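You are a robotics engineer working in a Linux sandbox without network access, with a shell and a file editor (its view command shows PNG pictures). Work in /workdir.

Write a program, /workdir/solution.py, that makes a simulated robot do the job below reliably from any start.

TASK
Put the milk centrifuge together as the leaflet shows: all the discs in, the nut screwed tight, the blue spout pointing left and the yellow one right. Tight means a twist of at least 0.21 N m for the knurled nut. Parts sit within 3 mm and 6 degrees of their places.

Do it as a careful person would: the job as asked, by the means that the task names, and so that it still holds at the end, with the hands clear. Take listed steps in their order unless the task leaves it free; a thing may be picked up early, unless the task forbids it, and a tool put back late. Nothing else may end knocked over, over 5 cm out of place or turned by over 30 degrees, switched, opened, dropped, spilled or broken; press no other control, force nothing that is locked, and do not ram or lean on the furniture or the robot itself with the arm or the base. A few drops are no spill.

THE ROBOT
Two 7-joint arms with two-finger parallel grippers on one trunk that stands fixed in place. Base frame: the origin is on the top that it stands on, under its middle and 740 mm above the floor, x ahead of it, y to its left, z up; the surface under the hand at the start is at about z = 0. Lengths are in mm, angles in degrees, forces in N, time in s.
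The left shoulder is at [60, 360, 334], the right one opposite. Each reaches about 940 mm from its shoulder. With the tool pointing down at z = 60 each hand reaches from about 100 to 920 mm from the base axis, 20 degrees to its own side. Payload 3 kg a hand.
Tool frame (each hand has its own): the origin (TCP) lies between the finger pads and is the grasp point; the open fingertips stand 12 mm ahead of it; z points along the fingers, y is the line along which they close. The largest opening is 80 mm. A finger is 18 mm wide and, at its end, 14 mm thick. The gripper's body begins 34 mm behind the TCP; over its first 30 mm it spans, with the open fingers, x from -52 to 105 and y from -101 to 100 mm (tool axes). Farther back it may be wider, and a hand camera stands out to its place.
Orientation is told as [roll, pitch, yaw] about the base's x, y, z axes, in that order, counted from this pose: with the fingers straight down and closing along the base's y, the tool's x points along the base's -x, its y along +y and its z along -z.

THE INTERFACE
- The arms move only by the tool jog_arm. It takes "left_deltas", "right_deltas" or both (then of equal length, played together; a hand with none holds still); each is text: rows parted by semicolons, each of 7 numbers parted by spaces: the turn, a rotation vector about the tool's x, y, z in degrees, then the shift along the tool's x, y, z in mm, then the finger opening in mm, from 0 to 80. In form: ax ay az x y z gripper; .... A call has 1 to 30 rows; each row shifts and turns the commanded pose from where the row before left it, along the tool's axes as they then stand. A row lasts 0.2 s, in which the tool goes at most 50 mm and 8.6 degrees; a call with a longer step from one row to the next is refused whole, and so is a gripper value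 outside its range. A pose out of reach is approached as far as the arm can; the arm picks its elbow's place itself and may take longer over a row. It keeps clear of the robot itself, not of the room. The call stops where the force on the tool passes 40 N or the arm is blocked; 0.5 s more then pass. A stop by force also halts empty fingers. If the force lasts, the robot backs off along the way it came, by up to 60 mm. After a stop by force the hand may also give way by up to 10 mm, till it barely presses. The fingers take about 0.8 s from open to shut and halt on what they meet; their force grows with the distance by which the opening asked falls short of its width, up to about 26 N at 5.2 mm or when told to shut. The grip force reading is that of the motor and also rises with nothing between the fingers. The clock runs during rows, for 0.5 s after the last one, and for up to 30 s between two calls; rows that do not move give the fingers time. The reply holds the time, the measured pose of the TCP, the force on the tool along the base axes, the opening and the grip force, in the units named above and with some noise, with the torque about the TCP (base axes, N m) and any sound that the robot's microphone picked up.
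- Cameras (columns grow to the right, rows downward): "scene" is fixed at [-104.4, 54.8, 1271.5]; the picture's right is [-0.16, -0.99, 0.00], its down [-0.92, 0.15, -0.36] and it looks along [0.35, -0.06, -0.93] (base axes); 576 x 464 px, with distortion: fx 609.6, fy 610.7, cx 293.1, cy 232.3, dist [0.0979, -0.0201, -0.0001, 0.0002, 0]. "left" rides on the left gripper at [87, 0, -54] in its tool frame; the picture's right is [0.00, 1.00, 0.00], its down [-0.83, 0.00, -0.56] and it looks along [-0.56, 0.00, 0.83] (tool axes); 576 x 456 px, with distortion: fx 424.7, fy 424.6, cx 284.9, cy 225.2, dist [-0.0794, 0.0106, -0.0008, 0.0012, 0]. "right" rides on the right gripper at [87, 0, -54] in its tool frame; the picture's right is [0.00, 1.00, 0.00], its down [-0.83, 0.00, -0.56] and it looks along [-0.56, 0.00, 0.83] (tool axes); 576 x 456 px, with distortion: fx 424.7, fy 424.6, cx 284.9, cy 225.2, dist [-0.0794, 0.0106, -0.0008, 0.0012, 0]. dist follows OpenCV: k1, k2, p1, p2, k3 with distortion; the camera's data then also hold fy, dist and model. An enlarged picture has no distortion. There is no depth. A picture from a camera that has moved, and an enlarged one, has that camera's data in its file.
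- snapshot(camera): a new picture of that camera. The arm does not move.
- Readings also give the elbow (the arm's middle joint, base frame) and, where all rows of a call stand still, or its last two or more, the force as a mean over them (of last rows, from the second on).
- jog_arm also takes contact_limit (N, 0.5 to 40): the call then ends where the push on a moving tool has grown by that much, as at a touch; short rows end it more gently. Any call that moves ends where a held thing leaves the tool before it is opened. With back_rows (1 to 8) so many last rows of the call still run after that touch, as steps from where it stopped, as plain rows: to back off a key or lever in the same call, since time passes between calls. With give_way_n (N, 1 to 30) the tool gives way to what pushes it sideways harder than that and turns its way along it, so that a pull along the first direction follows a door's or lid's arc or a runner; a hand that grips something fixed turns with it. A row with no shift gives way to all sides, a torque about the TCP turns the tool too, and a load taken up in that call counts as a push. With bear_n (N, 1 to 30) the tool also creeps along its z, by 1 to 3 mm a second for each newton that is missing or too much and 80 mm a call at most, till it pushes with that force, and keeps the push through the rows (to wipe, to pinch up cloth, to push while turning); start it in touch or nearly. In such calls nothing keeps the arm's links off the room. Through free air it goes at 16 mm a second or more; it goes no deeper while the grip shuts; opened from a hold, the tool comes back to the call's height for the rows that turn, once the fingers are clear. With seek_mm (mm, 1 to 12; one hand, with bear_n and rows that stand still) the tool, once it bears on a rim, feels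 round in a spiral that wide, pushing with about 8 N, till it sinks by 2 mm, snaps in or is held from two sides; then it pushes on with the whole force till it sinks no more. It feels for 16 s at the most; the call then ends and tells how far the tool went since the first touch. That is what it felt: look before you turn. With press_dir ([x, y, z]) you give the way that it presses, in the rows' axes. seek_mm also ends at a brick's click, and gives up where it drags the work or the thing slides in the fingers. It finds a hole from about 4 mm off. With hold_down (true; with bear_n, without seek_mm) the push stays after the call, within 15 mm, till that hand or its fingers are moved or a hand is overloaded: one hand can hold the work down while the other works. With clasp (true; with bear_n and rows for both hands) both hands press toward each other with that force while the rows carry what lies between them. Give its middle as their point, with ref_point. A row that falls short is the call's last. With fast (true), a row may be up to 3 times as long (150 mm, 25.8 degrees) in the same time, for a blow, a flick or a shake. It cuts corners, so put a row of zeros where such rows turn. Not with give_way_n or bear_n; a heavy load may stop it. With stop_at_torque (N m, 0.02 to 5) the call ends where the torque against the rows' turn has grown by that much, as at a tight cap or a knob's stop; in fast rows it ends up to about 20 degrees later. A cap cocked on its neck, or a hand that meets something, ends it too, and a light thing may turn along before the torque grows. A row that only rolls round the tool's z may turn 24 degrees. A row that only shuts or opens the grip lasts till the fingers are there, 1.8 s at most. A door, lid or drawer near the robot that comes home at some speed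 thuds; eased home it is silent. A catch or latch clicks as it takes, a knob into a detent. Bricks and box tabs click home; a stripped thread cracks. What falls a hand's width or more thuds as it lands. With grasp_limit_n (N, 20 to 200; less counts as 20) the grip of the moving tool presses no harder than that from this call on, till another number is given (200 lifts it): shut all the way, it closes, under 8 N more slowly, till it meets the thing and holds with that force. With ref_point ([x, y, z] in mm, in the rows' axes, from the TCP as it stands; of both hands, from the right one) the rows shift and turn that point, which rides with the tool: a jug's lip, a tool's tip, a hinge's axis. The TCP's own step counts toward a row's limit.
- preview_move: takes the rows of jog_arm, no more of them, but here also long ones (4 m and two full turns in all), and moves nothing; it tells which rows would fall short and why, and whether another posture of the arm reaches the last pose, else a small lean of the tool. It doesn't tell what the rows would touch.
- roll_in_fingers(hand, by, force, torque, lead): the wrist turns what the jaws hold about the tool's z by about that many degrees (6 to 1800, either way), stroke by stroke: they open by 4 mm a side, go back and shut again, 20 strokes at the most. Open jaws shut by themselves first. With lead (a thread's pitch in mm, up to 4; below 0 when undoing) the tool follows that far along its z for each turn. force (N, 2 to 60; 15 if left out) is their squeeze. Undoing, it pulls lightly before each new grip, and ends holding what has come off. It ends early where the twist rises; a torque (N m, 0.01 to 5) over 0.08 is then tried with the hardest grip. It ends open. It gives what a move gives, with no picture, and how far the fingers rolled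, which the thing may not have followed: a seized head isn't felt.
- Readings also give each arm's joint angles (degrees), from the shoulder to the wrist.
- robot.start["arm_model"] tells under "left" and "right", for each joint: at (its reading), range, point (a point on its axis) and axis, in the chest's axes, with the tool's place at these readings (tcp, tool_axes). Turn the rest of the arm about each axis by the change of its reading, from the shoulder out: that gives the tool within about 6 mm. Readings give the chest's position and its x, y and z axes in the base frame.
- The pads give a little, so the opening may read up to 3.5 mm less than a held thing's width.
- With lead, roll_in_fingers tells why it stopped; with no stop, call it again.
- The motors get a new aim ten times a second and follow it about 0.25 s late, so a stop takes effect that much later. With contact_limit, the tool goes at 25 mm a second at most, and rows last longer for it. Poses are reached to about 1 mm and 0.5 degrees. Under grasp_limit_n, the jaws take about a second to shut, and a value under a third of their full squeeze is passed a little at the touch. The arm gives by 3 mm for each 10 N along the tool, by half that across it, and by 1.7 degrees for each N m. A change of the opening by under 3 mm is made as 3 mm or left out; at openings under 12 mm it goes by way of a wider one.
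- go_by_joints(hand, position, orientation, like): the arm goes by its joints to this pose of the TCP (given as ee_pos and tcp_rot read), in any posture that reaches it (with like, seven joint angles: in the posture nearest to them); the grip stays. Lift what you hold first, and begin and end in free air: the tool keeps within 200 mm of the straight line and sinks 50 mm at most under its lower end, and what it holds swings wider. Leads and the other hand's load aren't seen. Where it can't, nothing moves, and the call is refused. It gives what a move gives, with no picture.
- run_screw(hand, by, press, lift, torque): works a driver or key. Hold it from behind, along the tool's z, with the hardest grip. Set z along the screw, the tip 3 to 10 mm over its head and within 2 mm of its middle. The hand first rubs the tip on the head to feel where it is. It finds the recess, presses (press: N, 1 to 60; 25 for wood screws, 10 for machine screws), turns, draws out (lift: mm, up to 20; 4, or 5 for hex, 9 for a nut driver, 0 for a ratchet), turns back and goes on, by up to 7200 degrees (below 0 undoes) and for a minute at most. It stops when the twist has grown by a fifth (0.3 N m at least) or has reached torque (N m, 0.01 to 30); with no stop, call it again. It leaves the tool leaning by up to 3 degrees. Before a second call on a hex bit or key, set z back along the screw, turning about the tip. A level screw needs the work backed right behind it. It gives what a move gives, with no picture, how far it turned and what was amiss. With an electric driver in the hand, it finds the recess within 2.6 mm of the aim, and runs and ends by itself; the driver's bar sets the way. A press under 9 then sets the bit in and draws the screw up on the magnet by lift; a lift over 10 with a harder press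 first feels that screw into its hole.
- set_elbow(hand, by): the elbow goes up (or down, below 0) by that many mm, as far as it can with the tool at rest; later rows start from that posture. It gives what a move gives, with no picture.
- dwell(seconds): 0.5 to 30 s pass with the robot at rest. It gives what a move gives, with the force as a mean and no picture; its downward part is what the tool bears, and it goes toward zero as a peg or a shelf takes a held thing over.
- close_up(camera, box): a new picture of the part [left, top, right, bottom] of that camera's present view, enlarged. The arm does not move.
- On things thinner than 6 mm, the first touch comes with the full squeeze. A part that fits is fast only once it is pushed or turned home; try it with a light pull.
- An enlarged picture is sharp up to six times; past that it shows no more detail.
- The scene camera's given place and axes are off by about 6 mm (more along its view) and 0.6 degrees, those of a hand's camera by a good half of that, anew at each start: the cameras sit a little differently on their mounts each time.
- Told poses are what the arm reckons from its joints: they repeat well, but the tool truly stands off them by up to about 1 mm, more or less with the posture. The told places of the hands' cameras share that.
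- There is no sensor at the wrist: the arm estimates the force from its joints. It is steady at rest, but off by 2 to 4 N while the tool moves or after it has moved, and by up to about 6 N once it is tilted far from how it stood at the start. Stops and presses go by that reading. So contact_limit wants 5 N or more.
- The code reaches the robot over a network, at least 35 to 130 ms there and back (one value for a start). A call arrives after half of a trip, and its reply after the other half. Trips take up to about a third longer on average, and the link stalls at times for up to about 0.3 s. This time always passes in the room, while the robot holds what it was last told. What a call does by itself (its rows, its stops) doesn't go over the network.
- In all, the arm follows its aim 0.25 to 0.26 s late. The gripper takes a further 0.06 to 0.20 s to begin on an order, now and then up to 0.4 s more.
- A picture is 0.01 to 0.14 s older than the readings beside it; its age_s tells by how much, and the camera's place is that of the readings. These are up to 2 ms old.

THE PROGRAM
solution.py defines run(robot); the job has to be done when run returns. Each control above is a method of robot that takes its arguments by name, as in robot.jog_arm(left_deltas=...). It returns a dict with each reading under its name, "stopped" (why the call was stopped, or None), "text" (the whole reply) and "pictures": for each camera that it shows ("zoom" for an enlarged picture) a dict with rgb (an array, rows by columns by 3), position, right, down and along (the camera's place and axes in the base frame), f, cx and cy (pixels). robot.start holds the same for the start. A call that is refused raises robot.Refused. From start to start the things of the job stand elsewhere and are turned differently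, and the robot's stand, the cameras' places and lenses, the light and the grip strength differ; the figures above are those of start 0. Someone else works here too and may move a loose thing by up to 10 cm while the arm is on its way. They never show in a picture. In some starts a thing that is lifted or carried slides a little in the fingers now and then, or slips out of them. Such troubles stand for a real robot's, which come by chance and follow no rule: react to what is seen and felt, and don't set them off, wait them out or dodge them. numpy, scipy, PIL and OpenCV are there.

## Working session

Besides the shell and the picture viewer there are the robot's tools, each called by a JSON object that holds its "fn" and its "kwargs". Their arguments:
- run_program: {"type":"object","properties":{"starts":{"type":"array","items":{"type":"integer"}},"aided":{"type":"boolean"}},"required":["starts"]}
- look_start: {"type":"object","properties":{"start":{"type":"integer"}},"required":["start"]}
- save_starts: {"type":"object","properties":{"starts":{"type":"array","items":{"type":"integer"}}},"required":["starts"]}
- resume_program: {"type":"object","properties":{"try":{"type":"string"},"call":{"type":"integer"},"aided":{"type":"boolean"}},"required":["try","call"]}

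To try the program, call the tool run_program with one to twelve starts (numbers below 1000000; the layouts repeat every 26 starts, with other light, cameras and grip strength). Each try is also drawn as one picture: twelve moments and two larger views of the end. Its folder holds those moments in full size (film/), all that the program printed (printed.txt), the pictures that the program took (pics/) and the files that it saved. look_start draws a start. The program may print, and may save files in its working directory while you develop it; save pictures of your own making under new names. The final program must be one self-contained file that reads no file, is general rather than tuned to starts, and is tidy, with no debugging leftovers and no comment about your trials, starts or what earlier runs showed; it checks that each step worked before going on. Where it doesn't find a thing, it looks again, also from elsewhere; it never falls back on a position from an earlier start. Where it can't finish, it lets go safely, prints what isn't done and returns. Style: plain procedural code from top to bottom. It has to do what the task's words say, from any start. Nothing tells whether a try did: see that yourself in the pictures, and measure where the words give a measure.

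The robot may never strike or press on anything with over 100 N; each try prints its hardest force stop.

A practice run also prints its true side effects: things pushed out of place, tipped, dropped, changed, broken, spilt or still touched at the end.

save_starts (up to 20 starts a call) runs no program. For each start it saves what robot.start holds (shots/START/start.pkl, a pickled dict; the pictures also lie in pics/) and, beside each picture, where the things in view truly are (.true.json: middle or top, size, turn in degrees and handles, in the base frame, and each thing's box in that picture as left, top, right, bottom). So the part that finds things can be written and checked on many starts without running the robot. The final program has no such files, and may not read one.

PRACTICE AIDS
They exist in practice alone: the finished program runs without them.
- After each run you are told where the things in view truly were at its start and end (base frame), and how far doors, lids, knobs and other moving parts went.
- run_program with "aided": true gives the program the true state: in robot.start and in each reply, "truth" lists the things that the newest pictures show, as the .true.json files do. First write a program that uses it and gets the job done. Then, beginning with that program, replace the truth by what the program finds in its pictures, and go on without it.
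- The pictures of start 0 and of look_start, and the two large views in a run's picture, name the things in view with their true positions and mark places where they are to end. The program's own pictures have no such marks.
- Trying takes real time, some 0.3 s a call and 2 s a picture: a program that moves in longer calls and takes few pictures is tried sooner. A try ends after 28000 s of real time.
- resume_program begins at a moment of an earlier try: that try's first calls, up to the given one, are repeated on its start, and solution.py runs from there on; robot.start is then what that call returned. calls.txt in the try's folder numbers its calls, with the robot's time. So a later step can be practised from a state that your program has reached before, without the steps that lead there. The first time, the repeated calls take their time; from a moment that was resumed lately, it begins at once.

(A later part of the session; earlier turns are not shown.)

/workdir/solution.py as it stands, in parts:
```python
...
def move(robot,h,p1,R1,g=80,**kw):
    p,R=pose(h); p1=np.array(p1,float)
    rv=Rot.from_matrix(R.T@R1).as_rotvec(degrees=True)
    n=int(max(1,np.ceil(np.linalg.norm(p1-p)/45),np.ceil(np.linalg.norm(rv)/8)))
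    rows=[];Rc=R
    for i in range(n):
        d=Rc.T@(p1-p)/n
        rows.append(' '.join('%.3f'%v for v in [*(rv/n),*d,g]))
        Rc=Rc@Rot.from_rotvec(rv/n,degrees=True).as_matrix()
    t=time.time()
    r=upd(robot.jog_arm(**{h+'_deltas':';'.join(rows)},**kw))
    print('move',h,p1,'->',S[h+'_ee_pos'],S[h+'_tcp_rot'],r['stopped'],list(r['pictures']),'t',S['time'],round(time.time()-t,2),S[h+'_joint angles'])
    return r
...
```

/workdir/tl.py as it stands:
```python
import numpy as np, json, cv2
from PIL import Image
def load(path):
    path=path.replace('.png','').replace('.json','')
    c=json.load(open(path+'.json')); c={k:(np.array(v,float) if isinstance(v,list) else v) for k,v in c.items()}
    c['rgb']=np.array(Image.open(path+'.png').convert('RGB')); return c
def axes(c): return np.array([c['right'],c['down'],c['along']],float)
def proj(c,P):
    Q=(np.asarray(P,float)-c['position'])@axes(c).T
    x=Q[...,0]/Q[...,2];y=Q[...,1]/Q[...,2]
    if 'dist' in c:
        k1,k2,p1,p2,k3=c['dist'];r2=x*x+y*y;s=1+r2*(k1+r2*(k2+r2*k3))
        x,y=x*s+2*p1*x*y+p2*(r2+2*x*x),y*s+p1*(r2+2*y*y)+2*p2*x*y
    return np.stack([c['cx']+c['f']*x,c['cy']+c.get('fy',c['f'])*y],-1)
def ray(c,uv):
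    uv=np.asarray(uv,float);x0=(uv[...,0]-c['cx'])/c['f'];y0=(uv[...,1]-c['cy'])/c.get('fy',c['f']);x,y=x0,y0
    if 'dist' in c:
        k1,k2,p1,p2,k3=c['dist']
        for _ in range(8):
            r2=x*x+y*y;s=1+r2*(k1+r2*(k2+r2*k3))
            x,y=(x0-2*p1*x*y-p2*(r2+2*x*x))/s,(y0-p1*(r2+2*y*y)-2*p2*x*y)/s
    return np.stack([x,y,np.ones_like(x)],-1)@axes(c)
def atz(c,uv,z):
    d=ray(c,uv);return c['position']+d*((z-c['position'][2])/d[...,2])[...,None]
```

View /workdir/v/a.png

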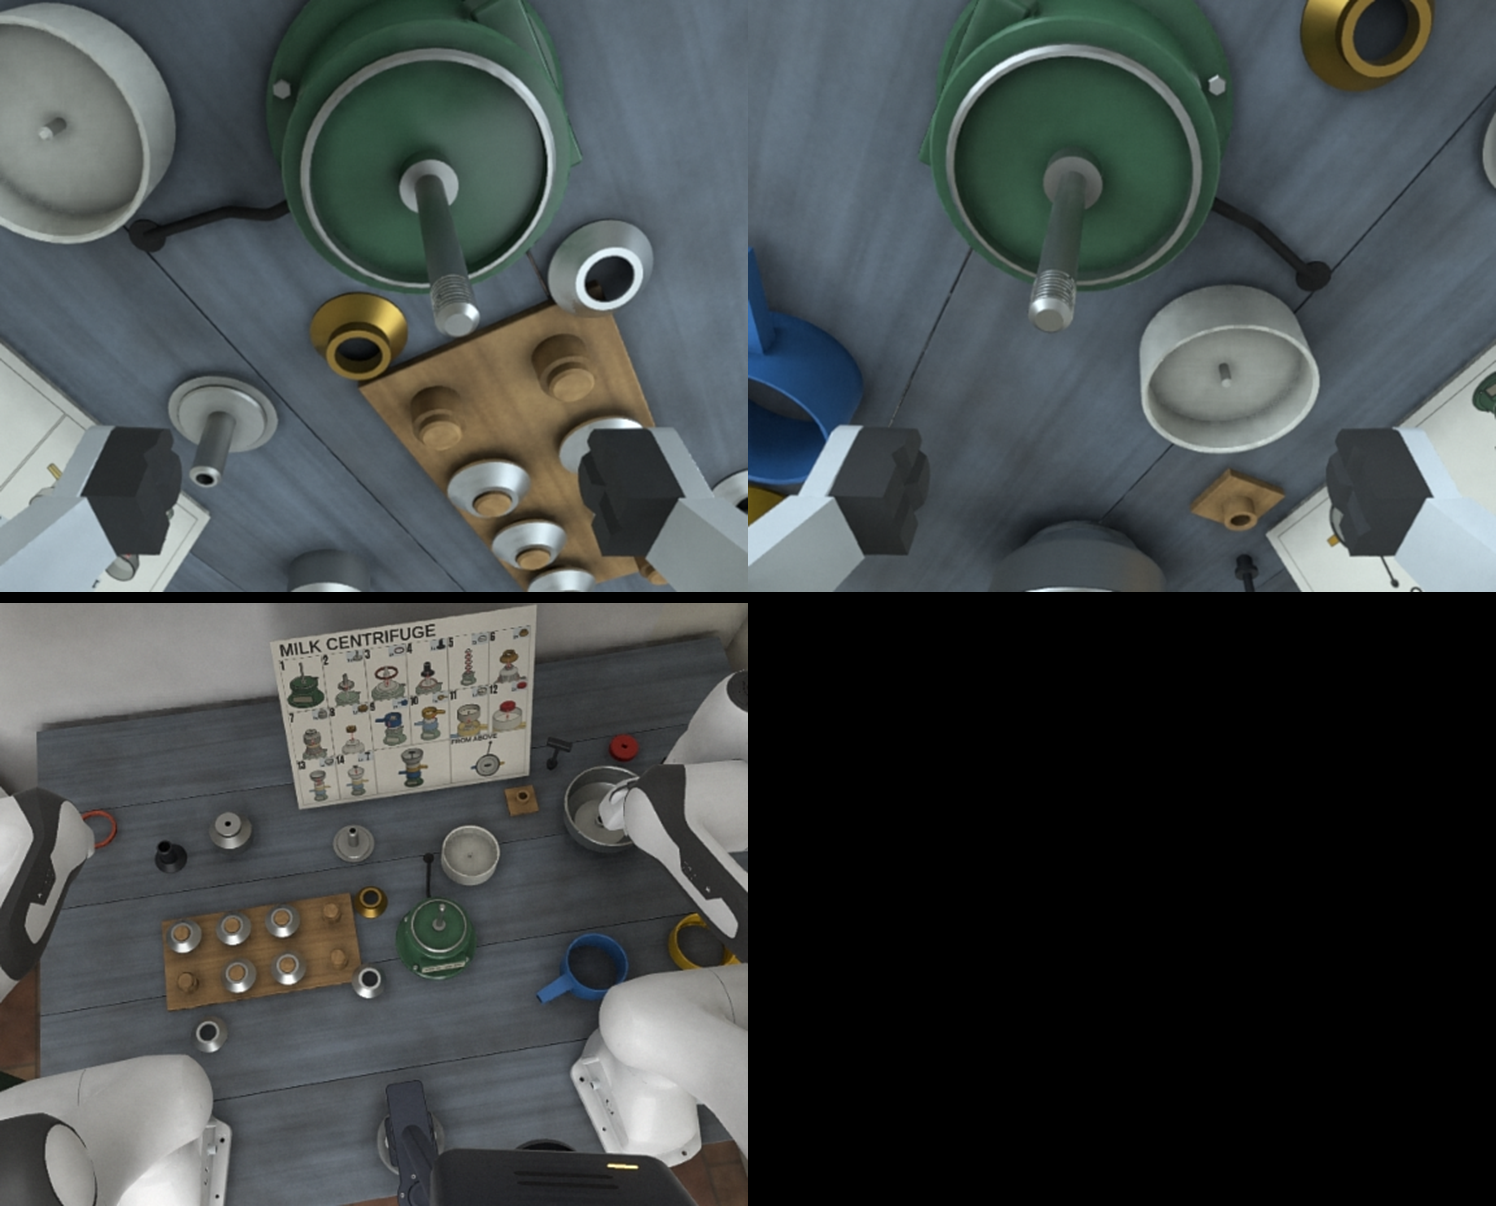

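```bash
cd /workdir; cat > mini.py <<'EOF'
import numpy as np, time, pickle
from scipy.spatial.transform import Rotation as Rot
R0=np.diag([-1.,1,-1])
S={};CMD={}
def upd(r):
    S.update({k:v for k,v in r.items() if k not in('pictures',)})
    return r
def pose(h):
    return np.array(S[h+'_ee_pos'],float), Rot.from_euler('xyz',S[h+'_tcp_rot'],degrees=True).as_matrix()@R0
def ori(yaw,pitch=0,roll=0):
    return Rot.from_euler('z',yaw,degrees=True).as_matrix()@Rot.from_euler('xy',[roll,pitch],degrees=True).as_matrix()@R0
def move(robot,h,p1,R1,g=80,hold=0,step=45,**kw):
    p,R=CMD.get(h) or pose(h); p1=np.array(p1,float)
    rv=Rot.from_matrix(R.T@R1).as_rotvec(degrees=True)
    n=int(max(1,np.ceil(np.linalg.norm(p1-p)/step),np.ceil(np.linalg.norm(rv)/8)))
    rows=[];Rc=R
    for i in range(n):
        d=Rc.T@(p1-p)/n
        rows.append(' '.join('%.3f'%v for v in [*(rv/n),*d,g]))
        Rc=Rc@Rot.from_rotvec(rv/n,degrees=True).as_matrix()
    rows+=['0 0 0 0 0 0 %.1f'%g]*hold
    r=upd(robot.jog_arm(**{h+'_deltas':';'.join(rows)},**kw))
    CMD[h]=None if r['stopped'] else (p1,R1)
    print('move',h,p1.round(1),'->',S[h+'_ee_pos'],S[h+'_tcp_rot'],r['stopped'],'t',S['time'],S[h+'_force'],S[h+'_width'],S[h+'_grip_force'])
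    return r
CAMP=np.array([87,0,-54.]);CAMA=np.array([-0.5623,0,0.8269])
def lookat(robot,h,T,d,yaw=0,pitch=0):
    R=ori(yaw,-pitch)
    return move(robot,h,np.array(T,float)-R@(CAMP+d*CAMA),R,hold=2)
SH={}
def zoom(robot,h,name,size,d):
    w=size/d*425/2
    r=robot.close_up(camera=h,box=[int(285-w*1.25),int(225-w),int(285+w*1.25),int(225+w)])
    SH[name]=r['pictures']['zoom'];SH[name]['tool']=pose(h)
def snap(robot,h,name):
    SH[name]=robot.snapshot(camera=h)['pictures'][h];SH[name]['tool']=pose(h) if h!='scene' else None
EOF
cat mini.py > solution.py; cat >> solution.py <<'EOF'
def run(robot):
    upd(robot.start)
    M=np.array([290,-99,130.])
    move(robot,'left',[400,450,300],ori(0))
    for h in ('right','left'):
        for i,(d,yaw,pitch) in enumerate([(230,0,0),(230,60,0),(230,-60,0),(330,0,-20),(300,30,15),(300,-40,-25),(260,100 if h=='right' else -100,-10)]):
            lookat(robot,h,M,d,yaw,pitch); snap(robot,h,f'cal_{h}_{i}'); zoom(robot,h,f'calz_{h}_{i}',150,d)
        if h=='right':
            move(robot,h,[330,-330,330],ori(0))
            for n,T,size,yaws in [('chamber',(445,-184,20),120,(0,)),('tank',(466,-422,35),180,(0,)),('nut',(533,-556,6),50,(-40,)),('tap',(600,-366,41),100,(0,-60)),('float',(616,-504,8),70,(-50,)),('yellow',(205,-540,19),170,(-60,)),('blue',(207,-313,26),170,(60,))]:
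                for yaw in yaws:
                  for pitch in (-20,20):
                    d=330 if pitch>0 else 300
                    if n in('yellow','blue') and pitch>0: pitch=0
                    lookat(robot,h,T,d,yaw,pitch); zoom(robot,h,f'{n}_{yaw}_{pitch}',size,d)
            move(robot,h,[330,-400,330],ori(0))
        else:
            move(robot,h,[330,100,330],ori(0))
            for n,T,size,yaw in [('base',(509,10,28),90,-30),('brass',(397,-3,11),70,-50),('disct',(259,22,11),70,-90),('disc',(215,288,7),70,-90),('discp',(381,231,25),70,0),('hood',(558,218,26),90,0),('cone',(534,328,24),70,0),('ring',(609,452,4),80,0)]:
                  for pitch in (-20,20):
                    d=330 if pitch>0 else 300
                    lookat(robot,h,T,d,yaw,pitch); zoom(robot,h,f'{n}_{yaw}_{pitch}',size,d)
    pickle.dump(SH,open('shots.pkl','wb'))
EOF
```

```text
(no output)
```

{"fn": "run_program", "kwargs": {"starts": [0]}}

```text
start 0: the program ran to its end; ended at 129 s after 110 calls; force stops 0; side effects: none; picture: runs/004_start0/film.png
truly, at the start (base frame, mm): bowl base middle [509.0, 10.0, 28.0], turned 114.0 degrees; rubber ring middle [609.0, 452.0, 4.0], turned 42.0 degrees; feed cone middle [534.0, 328.0, 24.0], turned -1.0 degrees; cone disc middle [215.0, 288.0, 7.0], turned 165.0 degrees; cone disc middle [299.0, 231.0, 25.0], turned -90.0 degrees; cone disc middle [299.0, 149.0, 25.0], turned -90.0 degrees; cone disc middle [259.0, 22.0, 11.0], turned 141.0 degrees; cone disc middle [381.0, 313.0, 25.0], turned -90.0 degrees; cone disc middle [381.0, 231.0, 25.0], turned -90.0 degrees; cone disc middle [381.0, 149.0, 25.0], turned -90.0 degrees; brass top disc middle [397.0, -3.0, 11.0], turned -42.0 degrees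; bowl hood middle [558.0, 218.0, 26.0], turned -132.0 degrees; skim milk spout middle [207.0, -313.0, 26.0], turned -69.0 degrees; cream spout middle [205.0, -540.0, 19.0], turned -143.0 degrees; float chamber middle [445.0, -184.0, 21.0], turned -143.0 degrees; red float middle [616.0, -504.0, 8.0], turned 138.0 degrees
truly, at the end (base frame, mm): bowl base middle [509.0, 10.0, 28.0], turned 114.0 degrees; rubber ring middle [609.0, 452.0, 4.0], turned 42.0 degrees; feed cone middle [534.0, 328.0, 24.0], turned -1.0 degrees; cone disc middle [215.0, 288.0, 7.0], turned 165.0 degrees; cone disc middle [299.0, 231.0, 25.0], turned -90.0 degrees; cone disc middle [299.0, 149.0, 25.0], turned -90.0 degrees; cone disc middle [259.0, 22.0, 11.0], turned 141.0 degrees; cone disc middle [381.0, 313.0, 25.0], turned -90.0 degrees; cone disc middle [381.0, 231.0, 25.0], turned -90.0 degrees; cone disc middle [381.0, 149.0, 25.0], turned -90.0 degrees; brass top disc middle [397.0, -3.0, 11.0], turned -42.0 degrees; bowl hood middle [558.0, 218.0, 26.0], turned -132.0 degrees; skim milk spout middle [207.0, -313.0, 26.0], turned -69.0 degrees; cream spout middle [205.0, -540.0, 19.0], turned -143.0 degrees; float chamber middle [445.0, -184.0, 21.0], turned -143.0 degrees; red float middle [616.0, -504.0, 8.0], turned 138.0 degrees
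  369.4] -> [272.6, -98.6, 369.4] [0.2, 20.2, -0.2] None t 81.7 [-1.7, 0.3, -0.2] 80.0 0.0
move left [ 178.2 -163.6  296.3] -> [247.1, -116.0, 348.6] [2.0, 10.2, 8.8] None t 82.8 [-1.2, -0.3, 1.0] 80.0 0.1
move left [ 296.1 -104.1  340.4] -> [384.4, -103.9, 331.9] [-27.7, 32.7, -75.0] None t 85.9 [-1.1, -0.4, 1.1] 80.0 0.0
move left [295.3 -69.1 298.8] -> [376.8, -72.0, 288.9] [-20.3, -5.0, -122.2] None t 88.7 [-1.2, 0.1, 0.3] 80.0 0.1
move left [330. 100. 330.] -> [474.2, 73.5, 272.1] [-11.3, 22.6, -23.5] None t 92.0 [-1.2, -0.4, 0.5] 80.0 0.0
move left [500.   15.2 238.3] -> [551.3, -71.0, 139.3] [-24.7, 32.3, -62.4] None t 94.1 [-1.3, -0.4, 0.5] 80.0 0.1
move left [364.   93.7 200. ] -> [445.6, 50.3, 142.5] [-20.6, -4.6, -46.9] None t 96.5 [-0.5, 0.1, 0.6] 80.0 0.0
move left [390.3   5.  221.3] -> [448.0, -40.3, 167.9] [-26.8, 24.1, -81.5] None t 98.7 [-0.6, 0.6, 1.2] 80.0 0.1
move left [289.3 125.3 183. ] -> [384.4, 107.1, 150.0] [-24.9, -12.2, -64.1] None t 100.7 [-1.4, -0.1, 0.6] 80.0 0.1
move left [259.   32.4 221.3] -> [345.4, 32.5, 213.6] [-23.0, 7.8, -116.7] None t 103.2 [-1.2, -0.6, -0.6] 80.0 0.0
move left [259.  189.5 183. ] -> [379.5, 178.0, 150.0] [-26.0, -29.1, -100.3] None t 105.2 [-1.4, -0.1, 0.5] 80.0 0.1
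move left [215.  298.4 217.3] -> [391.7, 296.5, 178.2] [-22.8, 7.8, -116.6] None t 107.3 [-1.2, 0.3, 0.2] 80.0 0.1
move left [215.  455.5 179. ] -> [425.3, 440.7, 113.9] [-25.9, -28.7, -100.4] None t 109.3 [-1.7, 0.6, 0.0] 80.0 0.0
move left [370.6 231.  235.3] -> [509.7, 176.7, 146.4] [-14.0, 42.4, -28.6] None t 113.0 [-1.3, 0.6, 1.3] 80.0 0.0
move left [213.5 231.  197. ] -> [360.8, 232.9, 172.6] [-10.5, 3.1, -19.8] None t 115.1 [-1.1, -0.6, -0.9] 80.0 0.0
move left [547.6 218.  236.3] -> [642.2, 96.1, 109.3] [-10.8, 35.8, -23.8] stopped in row 9 (left hand): the arm was blocked (hand on something outside); the commanded pose is now the measured one t 118.0 [-7.9, -4.9, 0.2] 80.0 0.0
move left [390.5 218.  198. ] -> [393.3, 219.8, 208.3] [0.6, -18.0, -0.1] None t 121.0 [-1.1, 0.8, 0.2] 80.0 0.0
move left [523.6 328.  234.3] -> [527.2, 329.2, 241.2] [0.6, 21.9, 0.2] None t 123.0 [-0.5, 0.9, 1.0] 80.0 0.1
move left [366.5 328.  196. ] -> [378.0, 329.4, 210.7] [0.7, -15.7, -0.2] None t 125.0 [-1.4, 1.1, 0.5] 80.0 0.1
move left [598.6 452.  214.3] -> [610.7, 453.8, 212.1] [0.7, 24.3, 0.3] None t 127.2 [-0.5, 0.4, 1.0] 80.0 0.1
move left [441.5 452.  176. ] -> [451.2, 454.0, 185.6] [0.7, -15.5, -0.3] None t 129.2 [-0.4, 0.5, 0.4] 80.0 0.0
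```

```bash
cd /workdir; ls runs/004_start0/ | head -20; head -50 runs/004_start0/printed.txt
```

```text
calls.txt
film
film.png
pics
printed.txt
shots.pkl
solution.py
move left [400. 450. 300.] -> [401.0, 449.9, 300.2] [0.0, 0.0, 0.0] None t 2.9 [-1.0, 0.5, -0.3] 80.0 0.0
move right [247.7 -99.  266.2] -> [247.8, -99.5, 265.5] [0.0, 0.0, 0.1] None t 5.3 [1.0, -1.0, -0.2] 80.0 0.1
move right [ 268.8 -135.7  266.2] -> [268.6, -135.9, 265.9] [0.1, -0.2, 59.9] None t 8.0 [-0.9, -0.6, -0.5] 80.0 0.1
move right [268.8 -62.3 266.2] -> [269.1, -62.2, 266.0] [0.0, -0.1, -60.1] None t 12.2 [0.6, 0.3, 0.7] 80.0 0.0
move right [272.2 -99.  369.4] -> [272.3, -99.6, 369.3] [0.0, 19.9, 0.1] None t 14.9 [1.0, -0.2, 0.2] 80.0 0.0
move right [ 178.2 -163.6  296.3] -> [184.2, -159.8, 300.7] [0.6, -12.9, 28.2] None t 17.1 [1.8, -1.4, 0.5] 80.0 0.1
move right [ 296.1 -104.1  340.4] -> [306.5, -102.9, 339.6] [-2.3, 26.1, -42.7] None t 20.2 [0.0, -0.7, -0.2] 80.0 0.1
move right [ 295.3 -128.9  298.8] -> [302.5, -128.4, 298.0] [2.3, 10.4, 98.6] None t 25.0 [-0.8, 0.6, 0.7] 80.0 0.1
move right [ 330. -330.  330.] -> [332.3, -330.5, 330.1] [-0.5, 2.4, -2.1] None t 28.3 [0.9, -0.2, 0.2] 80.0 0.0
move right [ 434.6 -184.   230.3] -> [437.3, -189.0, 225.0] [-0.7, 22.0, -1.9] None t 30.3 [0.2, 0.0, 0.7] 80.0 0.0
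move right [ 277.5 -184.   192. ] -> [295.0, -184.7, 195.8] [-0.5, -13.9, -1.7] None t 32.1 [0.9, 0.2, 1.0] 80.0 0.0
move right [ 455.6 -422.   245.3] -> [470.3, -427.1, 233.1] [-0.9, 26.0, -2.1] None t 34.6 [0.0, 0.4, 1.1] 80.0 0.1
move right [ 298.5 -422.   207. ] -> [335.3, -423.8, 214.5] [-0.8, -7.7, -1.9] None t 36.4 [2.5, -0.5, -0.6] 80.0 0.0
move right [ 525.  -549.3  216.3] -> [554.3, -558.6, 176.1] [-9.9, 28.9, -46.1] None t 38.8 [0.1, 1.2, 0.1] 80.0 0.2
move right [ 404.7 -448.3  178. ] -> [432.0, -453.6, 163.7] [-8.8, -10.6, -39.6] None t 40.9 [0.7, -0.2, 0.6] 80.0 0.0
move right [ 589.6 -366.   251.3] -> [631.4, -377.2, 194.5] [-0.8, 32.5, -2.2] None t 43.3 [0.5, 0.8, 1.1] 80.0 0.0
move right [ 432.5 -366.   213. ] -> [469.3, -372.2, 191.0] [-0.8, -7.4, -1.6] None t 45.4 [1.4, -0.7, 1.5] 80.0 0.1
move right [ 594.8 -357.   251.3] -> [636.1, -368.5, 192.7] [-12.6, 25.4, -66.7] None t 48.2 [0.4, -0.1, 1.0] 80.0 0.1
move right [ 516.3 -221.   213. ] -> [555.7, -229.7, 171.5] [-11.6, -14.0, -58.3] None t 50.3 [1.6, -0.9, 0.8] 80.0 0.1
move right [ 609.3 -496.   218.3] -> [638.6, -508.2, 159.3] [-11.1, 27.0, -56.2] None t 52.7 [1.9, -0.9, 0.0] 80.0 0.1
move right [ 508.3 -375.7  180. ] -> [535.9, -384.8, 142.2] [-10.2, -12.2, -49.1] None t 54.8 [0.7, -0.2, 0.4] 80.0 0.1
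move right [ 199.8 -531.   229.3] -> [240.5, -529.8, 259.4] [-12.4, 25.5, -66.5] None t 57.4 [2.0, -0.3, -0.5] 80.0 0.0
move right [ 155.7 -454.6  237.9] -> [210.5, -469.2, 272.4] [-11.4, 9.9, -63.5] None t 58.7 [0.6, -0.8, -0.1] 80.0 0.2
move right [ 201.8 -322.   236.3] -> [261.0, -338.1, 266.3] [15.6, 24.0, 63.5] None t 62.9 [0.4, 0.6, 1.1] 80.0 0.1
move right [ 157.7 -398.4  244.9] -> [216.3, -412.9, 281.3] [14.0, 4.8, 58.3] None t 64.6 [1.3, -0.5, -0.3] 80.0 0.0
move right [ 330. -400.  330.] -> [405.4, -425.4, 319.3] [3.3, 14.9, -2.0] None t 66.8 [-0.1, -0.7, -1.2] 80.0 0.0
move left [247.7 -99.  266.2] -> [249.0, -99.0, 266.5] [0.0, 0.0, 0.0] None t 71.2 [-2.5, 0.6, 0.3] 80.0 0.1
move left [ 268.8 -135.7  266.2] -> [268.8, -135.2, 265.9] [0.0, -0.1, 60.0] None t 74.8 [-1.7, -0.1, 0.6] 80.0 0.2
move left [268.8 -62.3 266.2] -> [269.7, -61.8, 265.7] [0.0, -0.1, -60.0] None t 79.0 [-1.3, -0.7, 0.3] 80.0 0.0
move left [272.2 -99.  369.4] -> [272.6, -98.6, 369.4] [0.2, 20.2, -0.2] None t 81.7 [-1.7, 0.3, -0.2] 80.0 0.0
move left [ 178.2 -163.6  296.3] -> [247.1, -116.0, 348.6] [2.0, 10.2, 8.8] None t 82.8 [-1.2, -0.3, 1.0] 80.0 0.1
move left [ 296.1 -104.1  340.4] -> [384.4, -103.9, 331.9] [-27.7, 32.7, -75.0] None t 85.9 [-1.1, -0.4, 1.1] 80.0 0.0
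move left [295.3 -69.1 298.8] -> [376.8, -72.0, 288.9] [-20.3, -5.0, -122.2] None t 88.7 [-1.2, 0.1, 0.3] 80.0 0.1
move left [330. 100. 330.] -> [474.2, 73.5, 272.1] [-11.3, 22.6, -23.5] None t 92.0 [-1.2, -0.4, 0.5] 80.0 0.0
move left [500.   15.2 238.3] -> [551.3, -71.0, 139.3] [-24.7, 32.3, -62.4] None t 94.1 [-1.3, -0.4, 0.5] 80.0 0.1
move left [364.   93.7 200. ] -> [445.6, 50.3, 142.5] [-20.6, -4.6, -46.9] None t 96.5 [-0.5, 0.1, 0.6] 80.0 0.0
move left [390.3   5.  221.3] -> [448.0, -40.3, 167.9] [-26.8, 24.1, -81.5] None t 98.7 [-0.6, 0.6, 1.2] 80.0 0.1
move left [289.3 125.3 183. ] -> [384.4, 107.1, 150.0] [-24.9, -12.2, -64.1] None t 100.7 [-1.4, -0.1, 0.6] 80.0 0.1
move left [259.   32.4 221.3] -> [345.4, 32.5, 213.6] [-23.0, 7.8, -116.7] None t 103.2 [-1.2, -0.6, -0.6] 80.0 0.0
move left [259.  189.5 183. ] -> [379.5, 178.0, 150.0] [-26.0, -29.1, -100.3] None t 105.2 [-1.4, -0.1, 0.5] 80.0 0.1
move left [215.  298.4 217.3] -> [391.7, 296.5, 178.2] [-22.8, 7.8, -116.6] None t 107.3 [-1.2, 0.3, 0.2] 80.0 0.1
move left [215.  455.5 179. ] -> [425.3, 440.7, 113.9] [-25.9, -28.7, -100.4] None t 109.3 [-1.7, 0.6, 0.0] 80.0 0.0
move left [370.6 231.  235.3] -> [509.7, 176.7, 146.4] [-14.0, 42.4, -28.6] None t 113.0 [-1.3, 0.6, 1.3] 80.0 0.0
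move left [213.5 231.  197. ] -> [360.8, 232.9, 172.6] [-10.5, 3.1, -19.8] None t 115.1 [-1.1, -0.6, -0.9] 80.0 0.0
move left [547.6 218.  236.3] -> [642.2, 96.1, 109.3] [-10.8, 35.8, -23.8] stopped in row 9 (left hand): the arm was blocked (hand on something outside); the commanded pose is now the measured one t 118.0 [-7.9, -4.9, 0.2] 80.0 0.0
move left [390.5 218.  198. ] -> [393.3, 219.8, 208.3] [0.6, -18.0, -0.1] None t 121.0 [-1.1, 0.8, 0.2] 80.0 0.0
move left [523.6 328.  234.3] -> [527.2, 329.2, 241.2] [0.6, 21.9, 0.2] None t 123.0 [-0.5, 0.9, 1.0] 80.0 0.1
move left [366.5 328.  196. ] -> [378.0, 329.4, 210.7] [0.7, -15.7, -0.2] None t 125.0 [-1.4, 1.1, 0.5] 80.0 0.1
move left [598.6 452.  214.3] -> [610.7, 453.8, 212.1] [0.7, 24.3, 0.3] None t 127.2 [-0.5, 0.4, 1.0] 80.0 0.1
move left [441.5 452.  176. ] -> [451.2, 454.0, 185.6] [0.7, -15.5, -0.3] None t 129.2 [-0.4, 0.5, 0.4] 80.0 0.0
```

```bash
cd /workdir; python3 - <<'EOF'
s=open('mini.py').read()
s=s.replace("p,R=CMD.get(h) or pose(h);","p,R=pose(h);")
s=s.replace("    print('move',h,","    if np.linalg.norm(pose(h)[0]-p1)>3: print({k:v for k,v in r.items() if not k.startswith(('left_','right_','chest','text'))},S[h+'_joint angles'])\n    print('move',h,")
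open('mini.py','w').write(s)
EOF
cat mini.py > solution.py; cat >> solution.py <<'EOF'
def run(robot):
    upd(robot.start)
    M=np.array([290,-99,130.])
    move(robot,'left',[400,450,300],ori(0))
    for h in ('right','left'):
        for i,(d,yaw,pitch) in enumerate([(230,0,0),(230,60,0),(230,-60,0),(330,0,-20),(300,30,15),(300,-40,-25),(260,100 if h=='right' else -100,-10)]):
            lookat(robot,h,M,d,yaw,pitch); snap(robot,h,f'cal_{h}_{i}'); zoom(robot,h,f'calz_{h}_{i}',150,d)
        for k in range(4):
            move(robot,h,[290,-99,280],ori(0),hold=2)
        for k in range(3):
            r=upd(robot.jog_arm(**{h+'_deltas':'0 0 0 0 0 0 80;0 0 0 0 0 0 80'})); print('zero',S[h+'_ee_pos'],S[h+'_tcp_rot'])
        for k in range(6):
            r=upd(robot.jog_arm(**{h+'_deltas':'0 0 0 0.3 0 0 80'})); print('0.3',S[h+'_ee_pos'],S[h+'_tcp_rot'])
        for k in range(6):
            r=upd(robot.jog_arm(**{h+'_deltas':'0 0 0 0 -0.3 0 80'})); print('0.3',S[h+'_ee_pos'],S[h+'_tcp_rot'])
        if h=='right':
            move(robot,h,[330,-330,330],ori(0))
            for n,T,size,yaws in [('chamber',(445,-184,20),120,(0,)),('tank',(466,-422,35),180,(0,)),('nut',(533,-556,6),50,(-40,)),('tap',(600,-366,41),100,(0,-60)),('float',(616,-504,8),70,(-50,)),('yellow',(205,-540,19),170,(-130,)),('blue',(207,-313,26),170,(-130,))]:
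                for yaw in yaws:
                  for pitch in (-20,25):
                    d=330 if pitch>0 else 300
                    lookat(robot,h,T,d,yaw,pitch); zoom(robot,h,f'{n}_{yaw}_{pitch}',size,d)
            move(robot,h,[330,-400,330],ori(0))
        else:
            move(robot,h,[330,100,330],ori(0))
            for n,T,size,yaw in [('base',(509,10,28),90,-30),('brass',(397,-3,11),70,-50),('disct',(259,22,11),70,-90),('disc',(215,288,7),70,-120),('discp',(381,231,25),70,-60),('hood',(558,218,26),90,0),('cone',(534,328,24),70,0),('ring',(609,452,4),80,0)]:
                  for pitch in (-20,25):
                    d=330 if pitch>0 else 300
                    lookat(robot,h,T,d,yaw,pitch); zoom(robot,h,f'{n}_{yaw}_{pitch}',size,d)
    pickle.dump(SH,open('shots.pkl','wb'))
EOF
```

```text
(no output)
```

{"fn": "run_program", "kwargs": {"starts": [0]}}

```text
start 0: the program ran to its end; ended at 147 s after 148 calls; force stops 0; side effects: none; picture: runs/005_start0/film.png
truly, at the start (base frame, mm): bowl base middle [509.0, 10.0, 28.0], turned 114.0 degrees; rubber ring middle [609.0, 452.0, 4.0], turned 42.0 degrees; feed cone middle [534.0, 328.0, 24.0], turned -1.0 degrees; cone disc middle [215.0, 288.0, 7.0], turned 165.0 degrees; cone disc middle [299.0, 231.0, 25.0], turned -90.0 degrees; cone disc middle [299.0, 149.0, 25.0], turned -90.0 degrees; cone disc middle [259.0, 22.0, 11.0], turned 141.0 degrees; cone disc middle [381.0, 313.0, 25.0], turned -90.0 degrees; cone disc middle [381.0, 231.0, 25.0], turned -90.0 degrees; cone disc middle [381.0, 149.0, 25.0], turned -90.0 degrees; brass top disc middle [397.0, -3.0, 11.0], turned -42.0 degrees; bowl hood middle [558.0, 218.0, 26.0], turned -132.0 degrees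; skim milk spout middle [207.0, -313.0, 26.0], turned -69.0 degrees; cream spout middle [205.0, -540.0, 19.0], turned -143.0 degrees; float chamber middle [445.0, -184.0, 21.0], turned -143.0 degrees; red float middle [616.0, -504.0, 8.0], turned 138.0 degrees
truly, at the end (base frame, mm): bowl base middle [509.0, 10.0, 28.0], turned 114.0 degrees; rubber ring middle [609.0, 452.0, 4.0], turned 42.0 degrees; feed cone middle [534.0, 328.0, 24.0], turned -1.0 degrees; cone disc middle [215.0, 288.0, 7.0], turned 165.0 degrees; cone disc middle [299.0, 231.0, 25.0], turned -90.0 degrees; cone disc middle [299.0, 149.0, 25.0], turned -90.0 degrees; cone disc middle [259.0, 22.0, 11.0], turned 141.0 degrees; cone disc middle [381.0, 313.0, 25.0], turned -90.0 degrees; cone disc middle [381.0, 231.0, 25.0], turned -90.0 degrees; cone disc middle [381.0, 149.0, 25.0], turned -90.0 degrees; brass top disc middle [397.0, -3.0, 11.0], turned -42.0 degrees; bowl hood middle [558.0, 218.0, 26.0], turned -132.0 degrees; skim milk spout middle [207.0, -313.0, 26.0], turned -69.0 degrees; cream spout middle [205.0, -540.0, 19.0], turned -143.0 degrees; float chamber middle [445.0, -184.0, 21.0], turned -143.0 degrees; red float middle [616.0, -504.0, 8.0], turned 138.0 degrees
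9, -57.6, 47.9, -8.8]
move left [259.  203.8 167.7] -> [258.2, 143.6, 186.5] [0.0, -9.4, -90.1] None t 125.9 [-0.1, 0.6, 1.8] 80.0 0.1
{'stopped': None, 'time': 126.7, 'left hand out of reach, approached as far as the arm can': "row 1 (row 1: the arm would meet the robot's body; short by 21.0 mm and 6.0 degrees)", "left joints allow a turn about the tool's z of": [0.0, -120.0], 'pictures': {}} [89.8, -57.4, -63.8, 173.6, -59.3, 52.4, -8.3]
move left [220.2 297.  217.3] -> [257.9, 148.8, 187.6] [0.2, -8.0, -90.8] None t 126.7 [-0.2, 0.8, -0.6] 80.0 0.1
{'stopped': None, 'time': 127.6, 'left hand out of reach, approached as far as the arm can': "row 1 (row 1: the arm would meet the robot's body; short by 43.0 mm and 5.0 degrees)", "left joints allow a turn about the tool's z of": [0.0, -120.0], 'pictures': {}} [89.8, -57.3, -63.8, 173.6, -59.3, 52.4, -8.2]
move left [305.9 445.5 163.7] -> [257.8, 148.8, 187.5] [0.2, -8.0, -90.8] None t 127.6 [-0.2, 0.8, -0.6] 80.0 0.1
move left [375.8 240.  235.3] -> [375.4, 240.1, 235.5] [-0.1, 20.0, -60.1] None t 129.8 [-1.1, 0.0, 0.2] 80.0 0.1
{'stopped': None, 'time': 131.4, 'left hand out of reach, approached as far as the arm can': "row 4 (row 4: the arm would meet the robot's body; short by 20.0 mm and 5.0 degrees)", "left joints allow a turn about the tool's z of": [0.0, -130.0], 'pictures': {}} [54.2, -71.7, -63.7, 173.5, -61.1, 69.7, -12.2]
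move left [290.1 388.5 181.7] -> [327.7, 321.9, 205.2] [0.2, -5.1, -60.1] None t 131.4 [-1.3, 0.1, 0.2] 80.0 0.0
move left [547.6 218.  236.3] -> [548.8, 218.3, 235.9] [0.1, 20.1, 0.2] None t 134.3 [-0.9, 0.0, 1.1] 80.0 0.0
move left [376.2 218.  182.7] -> [375.5, 218.5, 183.0] [-0.2, -25.2, 0.1] None t 136.9 [-1.4, 0.3, -0.8] 80.0 0.0
move left [523.6 328.  234.3] -> [524.7, 326.9, 233.9] [0.1, 20.2, 0.0] None t 139.1 [-1.3, 0.6, 0.5] 80.0 0.1
{'stopped': None, 'time': 141.5, 'left hand out of reach, approached as far as the arm can': "row 5 (row 5: the arm would meet the robot's body; short by 8.0 mm and 2.0 degrees)", "left joints allow a turn about the tool's z of": [0.0, -70.0], 'pictures': {}} [45.9, -41.5, -55.9, 172.0, -65.9, 35.0, 49.5]
move left [352.2 328.  180.7] -> [388.6, 328.3, 191.6] [0.2, -15.7, 0.0] None t 141.5 [-0.9, -1.3, 0.0] 80.0 0.1
move left [598.6 452.  214.3] -> [597.8, 451.8, 213.9] [0.0, 20.0, -0.3] None t 144.5 [-1.8, 0.2, 2.0] 80.0 0.0
move left [427.2 452.  160.7] -> [427.0, 450.7, 160.5] [-0.1, -24.8, 0.3] None t 147.2 [-1.1, -0.5, 0.9] 80.0 0.0
```

```bash
cd /workdir; cut -c1-330 runs/005_start0/printed.txt | sed -n 1,75p | sed 's/ None t / /; s/.stopped.: None, //'
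```

```text
move left [400. 450. 300.] -> [399.7, 450.2, 300.5] [-0.2, -0.1, 0.0] 2.2 [-1.2, 0.0, -0.1] 80.0 0.0
move right [247.7 -99.  266.2] -> [248.0, -99.6, 265.7] [0.0, 0.0, 0.1] 4.6 [1.5, -0.4, 1.2] 80.0 0.0
move right [ 268.8 -135.7  266.2] -> [268.7, -135.5, 266.6] [0.1, -0.2, 59.9] 7.3 [-0.2, 0.8, 0.6] 80.0 0.0
move right [268.8 -62.3 266.2] -> [269.0, -62.4, 266.6] [-0.1, -0.1, -60.0] 11.4 [-0.1, -0.6, -0.4] 80.0 0.0
move right [272.2 -99.  369.4] -> [271.9, -98.9, 369.3] [-0.1, 20.0, -0.1] 14.1 [0.7, 0.0, -0.9] 80.0 0.0
{'time': 16.3, 'right hand out of reach, approached as far as the arm can': 'row 6 (row 6: joint 2, 4 at its end (1 is at the shoulder); short by 9.0 mm and 3.0 degrees)', "right joints allow a turn about the tool's z of": [130.0, -190.0], 'pictures': {}} [12.2, -98.8, 46.3, 173.8, 50.2, 90.4, -11.1]
move right [ 178.2 -163.6  296.3] -> [184.8, -159.1, 300.4] [0.5, -13.0, 28.2] 16.3 [0.0, -0.8, 0.5] 80.0 0.1
move right [ 296.1 -104.1  340.4] -> [296.5, -103.8, 341.1] [-0.2, 25.1, -40.2] 19.5 [1.0, 0.5, 0.1] 80.0 0.0
move right [ 295.3 -128.9  298.8] -> [295.0, -129.8, 298.5] [-0.1, 10.2, 100.1] 24.2 [1.0, 0.4, 0.7] 80.0 0.0
move right [290. -99. 280.] -> [290.4, -99.2, 279.7] [0.1, 0.1, -0.3] 27.9 [1.5, 0.0, 1.5] 80.0 0.2
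move right [290. -99. 280.] -> [289.2, -99.0, 279.7] [0.1, 0.1, 0.2] 29.1 [1.3, -0.5, 1.0] 80.0 0.2
move right [290. -99. 280.] -> [290.5, -98.8, 280.8] [0.0, -0.2, -0.1] 30.3 [1.5, 0.4, 0.5] 80.0 0.2
move right [290. -99. 280.] -> [290.5, -98.9, 279.6] [0.0, -0.2, -0.1] 31.5 [1.5, 0.4, 0.6] 80.0 0.1
zero [290.5, -98.8, 279.6] [0.0, -0.2, -0.1]
zero [290.5, -98.9, 279.6] [0.0, -0.2, -0.1]
zero [290.5, -98.8, 279.6] [0.0, -0.2, -0.1]
0.3 [289.6, -98.5, 279.7] [0.0, -0.2, -0.1]
0.3 [289.6, -98.5, 279.7] [0.0, -0.2, -0.1]
0.3 [289.6, -98.5, 279.7] [0.0, -0.2, -0.1]
0.3 [288.5, -98.6, 279.4] [0.0, -0.2, -0.1]
0.3 [288.5, -98.7, 279.4] [0.0, -0.2, -0.1]
0.3 [288.5, -98.7, 279.4] [0.0, -0.2, -0.1]
0.3 [288.5, -99.6, 279.6] [0.1, -0.2, -0.1]
0.3 [288.5, -99.5, 279.6] [0.0, -0.2, -0.1]
0.3 [288.5, -99.6, 279.6] [0.0, -0.2, -0.1]
0.3 [288.2, -100.6, 279.4] [0.1, -0.2, -0.1]
0.3 [288.2, -100.5, 279.4] [0.0, -0.2, -0.1]
0.3 [288.2, -100.6, 279.4] [0.0, -0.2, -0.1]
move right [ 330. -330.  330.] -> [330.2, -329.9, 330.0] [0.1, 0.2, 0.2] 45.5 [0.2, 0.2, 0.3] 80.0 0.1
move right [ 434.6 -184.   230.3] -> [435.6, -183.9, 230.2] [-0.3, 20.2, -0.1] 47.5 [-0.2, -0.6, -0.6] 80.0 0.0
{'time': 49.8, 'right hand out of reach, approached as far as the arm can': 'row 5 (row 5: joint 4 at its end (1 is at the shoulder); short by 9.0 mm and 2.0 degrees)', "right joints allow a turn about the tool's z of": [120.0, -200.0], 'pictures': {}} [-12.9, -89.4, 81.4, 173.6, 83.0, 74.8, -6.6]
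move right [ 263.2 -184.   176.7] -> [300.6, -184.1, 188.5] [-0.2, -15.5, -0.1] 49.8 [1.3, -1.6, 1.8] 80.0 0.1
{'time': 51.0, 'right hand out of reach, approached as far as the arm can': "row 3 (row 3: the arm would meet the robot's body; short by 18.0 mm and 2.0 degrees)", "right joints allow a turn about the tool's z of": [0.0, -270.0], 'pictures': {}} [-43.9, -72.2, 68.9, 165.2, 66.6, 75.8, -30.1]
move right [ 455.6 -422.   245.3] -> [357.4, -271.6, 209.0] [0.1, -2.4, 0.0] 51.0 [0.3, -0.6, 0.2] 80.0 0.0
{'time': 52.4, 'right hand out of reach, approached as far as the arm can': 'row 2 (row 2: joint 4 at its end (1 is at the shoulder); short by 38.0 mm and 5.0 degrees)', "right joints allow a turn about the tool's z of": [0.0, -170.0], 'pictures': {}} [-43.5, -87.3, 71.1, 173.6, 76.1, 82.6, -37.9]
move right [ 284.2 -422.   191.7] -> [337.4, -312.9, 204.1] [0.0, -8.6, 0.0] 52.4 [0.6, -0.3, -0.3] 80.0 0.2
{'time': 53.2, 'right hand out of reach, approached as far as the arm can': "row 1 (row 1: the arm would meet the robot's body; short by 40.0 mm and 7.0 degrees)", "right joints allow a turn about the tool's z of": [10.0, -170.0], 'pictures': {}} [-44.2, -87.0, 71.1, 173.4, 76.1, 82.4, -37.9]
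move right [ 525.  -549.3  216.3] -> [339.0, -314.5, 204.0] [0.0, -8.5, -0.4] 53.2 [0.1, -0.4, -0.2] 80.0 0.1
{'time': 54.1, 'right hand out of reach, approached as far as the arm can': "row 1 (row 1: the arm would meet the robot's body; short by 21.0 mm and 6.0 degrees)", "right joints allow a turn about the tool's z of": [0.0, -170.0], 'pictures': {}} [-44.8, -86.7, 71.3, 173.3, 76.2, 82.2, -38.0]
move right [ 393.7 -439.1  162.7] -> [340.2, -317.1, 203.5] [0.0, -8.5, -0.9] 54.1 [0.2, 0.3, -0.3] 80.0 0.0
{'time': 54.9, 'right hand out of reach, approached as far as the arm can': "row 1 (row 1: the arm would meet the robot's body; short by 43.0 mm and 5.0 degrees)", "right joints allow a turn about the tool's z of": [0.0, -170.0], 'pictures': {}} [-44.8, -86.7, 71.3, 173.3, 76.2, 82.2, -37.9]
move right [ 589.6 -366.   251.3] -> [340.2, -317.1, 203.5] [0.0, -8.5, -0.9] 54.9 [0.1, 0.3, -0.3] 80.0 0.1
{'time': 55.8, 'right hand out of reach, approached as far as the arm can': "row 1 (row 1: the arm would meet the robot's body; short by 31.0 mm and 6.0 degrees)", "right joints allow a turn about the tool's z of": [0.0, -170.0], 'pictures': {}} [-44.8, -86.7, 71.3, 173.3, 76.2, 82.2, -37.9]
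move right [ 418.2 -366.   197.7] -> [340.2, -317.1, 203.5] [0.0, -8.5, -0.9] 55.8 [0.1, 0.4, -0.4] 80.0 0.1
{'time': 56.6, 'right hand out of reach, approached as far as the arm can': "row 1 (row 1: the arm would meet the robot's body; short by 29.0 mm and 7.0 degrees)", "right joints allow a turn about the tool's z of": [0.0, -170.0], 'pictures': {}} [-44.8, -86.7, 71.3, 173.3, 76.2, 82.2, -37.9]
move right [ 594.8 -357.   251.3] -> [340.2, -317.1, 203.5] [0.0, -8.5, -0.9] 56.6 [0.1, 0.3, -0.4] 80.0 0.0
{'time': 57.5, 'right hand out of reach, approached as far as the arm can': "row 1 (row 1: the arm would meet the robot's body; short by 8.0 mm and 3.0 degrees)", "right joints allow a turn about the tool's z of": [0.0, -180.0], 'pictures': {}} [-44.4, -83.7, 73.0, 171.4, 76.9, 77.4, -30.8]
move right [ 509.1 -208.5  197.7] -> [354.3, -307.9, 202.2] [-0.7, -9.9, -5.9] 57.5 [0.6, -1.6, 0.5] 80.0 0.1
move right [ 609.3 -496.   218.3] -> [608.8, -496.3, 218.7] [0.1, 20.0, -50.0] 60.6 [-0.3, -1.9, 0.0] 80.0 0.2
move right [ 499.1 -364.7  164.7] -> [499.4, -364.8, 165.0] [0.1, -25.2, -50.1] 62.9 [1.2, 0.3, 1.6] 80.0 0.0
move right [ 211.7 -532.   229.3] -> [212.3, -532.9, 230.3] [-0.2, 20.0, -129.7] 66.3 [1.0, -0.1, 0.1] 80.0 0.0
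{'time': 67.5, 'right hand out of reach, approached as far as the arm can': 'row 2 (row 2: joint 2, 4 at its end (1 is at the shoulder); short by 21.0 mm and 5.0 degrees)', "right joints allow a turn about the tool's z of": [80.0, -240.0], 'pictures': {}} [-104.6, -98.6, 63.0, 173.6, 68.7, 110.1, 32.4]
move right [ 321.9 -400.7  175.7] -> [238.1, -504.9, 218.4] [-0.7, 9.8, -129.9] 67.5 [0.6, -1.3, -0.2] 80.0 0.0
{'time': 68.4, 'right hand out of reach, approached as far as the arm can': 'row 1 (row 1: joint 2, 4 at its end (1 is at the shoulder); short by 39.0 mm and 2.0 degrees)', "right joints allow a turn about the tool's z of": [80.0, -240.0], 'pictures': {}} [-104.1, -98.7, 62.6, 173.7, 68.5, 110.3, 32.8]
move right [ 213.7 -305.   236.3] -> [238.3, -502.5, 219.4] [-0.7, 9.9, -129.9] 68.4 [0.8, -1.0, -0.3] 80.0 0.0
{'time': 69.2, 'right hand out of reach, approached as far as the arm can': 'row 1 (row 1: joint 2, 4 at its end (1 is at the shoulder); short by 41.0 mm and 4.0 degrees)', "right joints allow a turn about the tool's z of": [80.0, -240.0], 'pictures': {}} [-103.6, -98.9, 62.7, 173.8, 68.6, 110.4, 33.3]
move right [ 323.9 -173.7  182.7] -> [239.7, -501.0, 219.2] [-0.7, 9.9, -129.9] 69.2 [0.3, -0.8, -0.5] 80.0 0.0
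move right [ 330. -400.  330.] -> [329.7, -399.9, 330.9] [0.0, 0.1, 0.0] 73.3 [-0.2, -1.8, -0.1] 80.0 0.1
move left [247.7 -99.  266.2] -> [248.2, -98.6, 266.2] [0.0, 0.0, 0.0] 78.5 [-1.2, -0.1, 0.6] 80.0 0.2
{'time': 79.4, 'left hand out of reach, approached as far as the arm can': 'row 1 (row 1: the arm would meet the other arm; short by 5.0 mm and 7.0 degrees)', "left joints allow a turn about the tool's z of": [320.0, 0.0], 'pictures': {}} [130.6, -8.8, -62.1, 133.7, -10.0, 50.9, 76.1]
move left [ 268.8 -135.7  266.2] -> [248.3, -98.6, 266.1] [0.0, 0.0, 1.1] 79.4 [-0.7, -0.2, 0.3] 80.0 0.0
move left [268.8 -62.3 266.2] -> [269.9, -62.9, 266.2] [-0.2, -0.1, -59.9] 82.1 [-1.1, 0.9, 0.2] 80.0 0.0
move left [272.2 -99.  369.4] -> [271.1, -99.2, 369.4] [0.2, 20.0, -0.3] 84.8 [-1.6, 1.3, -0.3] 80.0 0.0
{'time': 86.1, 'left hand out of reach, approached as far as the arm can': 'row 2 (row 2: the arm would meet the other arm; short by 11.0 mm and 4.0 degrees)', "left joints allow a turn about the tool's z of": [320.0, 0.0], 'pictures': {}} [134.1, -10.7, -65.9, 120.0, 0.7, 68.8, 75.8]
move left [ 178.2 -163.6  296.3] -> [247.9, -115.7, 350.7] [1.8, 11.2, 7.4] 86.1 [-0.2, 1.1, 0.2] 80.0 0.1
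{'time': 88.1, 'left hand out of reach, approached as far as the arm can': 'row 5 (row 5: joint 1 at its end (1 is at the shoulder); short by 6.0 mm and 6.0 degrees)', "left joints allow a turn about the tool's z of": [270.0, -60.0], 'pictures': {}} [164.2, -28.8, -92.0, 109.6, -14.1, 83.6, 58.4]
move left [ 296.1 -104.1  340.4] -> [276.7, -109.0, 345.0] [2.2, 19.6, -20.0] 88.1 [-0.7, 0.4, -0.1] 80.0 0.0
move left [295.3 -69.1 298.8] -> [294.8, -69.0, 299.0] [0.1, 9.8, -99.9] 91.3 [-1.2, -0.4, 0.3] 80.0 0.1
move left [290. -99. 280.] -> [290.7, -99.0, 280.1] [-0.2, 0.0, 0.0] 95.0 [-0.9, 2.0, -1.0] 80.0 0.0
move left [290. -99. 280.] -> [289.7, -99.0, 280.0] [0.3, -0.1, 0.0] 96.2 [-1.3, 0.4, -0.4] 80.0 0.0
move left [290. -99. 280.] -> [290.4, -98.4, 280.1] [-0.2, 0.0, 0.0] 97.3 [-1.3, 0.1, -0.4] 80.0 0.1
move left [290. -99. 280.] -> [290.1, -99.6, 280.0] [-0.2, 0.0, 0.0] 98.5 [-0.9, -0.2, -0.6] 80.0 0.0
zero [290.1, -99.6, 280.0] [-0.2, 0.0, 0.0]
zero [290.1, -99.6, 280.0] [-0.2, 0.0, 0.0]
zero [290.1, -99.6, 280.0] [-0.2, 0.0, 0.0]
```

```bash
cd /workdir; cat >> tl.py <<'EOF'
def grid(ims,out,cols=3,scale=1,labels=None):
    ims=[cv2.resize(i,None,fx=scale,fy=scale,interpolation=cv2.INTER_CUBIC) if scale!=1 else i.copy() for i in ims]
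    h=max(i.shape[0] for i in ims);w=max(i.shape[1] for i in ims);rows=(len(ims)+cols-1)//cols
    M=np.zeros((h*rows,w*cols,3),np.uint8)
    for k,i in enumerate(ims):
        if labels: cv2.putText(i,str(labels[k]),(4,14),0,0.5,(255,255,0),1)
        M[k//cols*h:k//cols*h+i.shape[0],k%cols*w:k%cols*w+i.shape[1]]=i
    Image.fromarray(M).save(out)
EOF
python3 - <<'EOF'
from tl import *
import pickle
SH=pickle.load(open('runs/005_start0/shots.pkl','rb'))
print(list(SH))
ks=['calz_right_0','calz_right_3','calz_right_4','chamber_0_-20','float_-50_25','yellow_-130_-20','base_-30_-20','base_-30_25','brass_-50_25','hood_0_25','cone_0_25','ring_0_25']
grid([SH[k]['rgb'] for k in ks],'v/a.png',3,1,ks)
EOF
```

```text
['cal_right_0', 'calz_right_0', 'cal_right_1', 'calz_right_1', 'cal_right_2', 'calz_right_2', 'cal_right_3', 'calz_right_3', 'cal_right_4', 'calz_right_4', 'cal_right_5', 'calz_right_5', 'cal_right_6', 'calz_right_6', 'chamber_0_-20', 'chamber_0_25', 'tank_0_-20', 'tank_0_25', 'nut_-40_-20', 'nut_-40_25', 'tap_0_-20', 'tap_0_25', 'tap_-60_-20', 'tap_-60_25', 'float_-50_-20', 'float_-50_25', 'yellow_-130_-20', 'yellow_-130_25', 'blue_-130_-20', 'blue_-130_25', 'cal_left_0', 'calz_left_0', 'cal_left_1', 'calz_left_1', 'cal_left_2', 'calz_left_2', 'cal_left_3', 'calz_left_3', 'cal_left_4', 'calz_left_4', 'cal_left_5', 'calz_left_5', 'cal_left_6', 'calz_left_6', 'base_-30_-20', 'base_-30_25', 'brass_-50_-20', 'brass_-50_25', 'disct_-90_-20', 'disct_-90_25', 'disc_-120_-20', 'disc_-120_25', 'discp_-60_-20', 'discp_-60_25', 'hood_0_-20', 'hood_0_25', 'cone_0_-20', 'cone_0_25', 'ring_0_-20', 'ring_0_25']
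```

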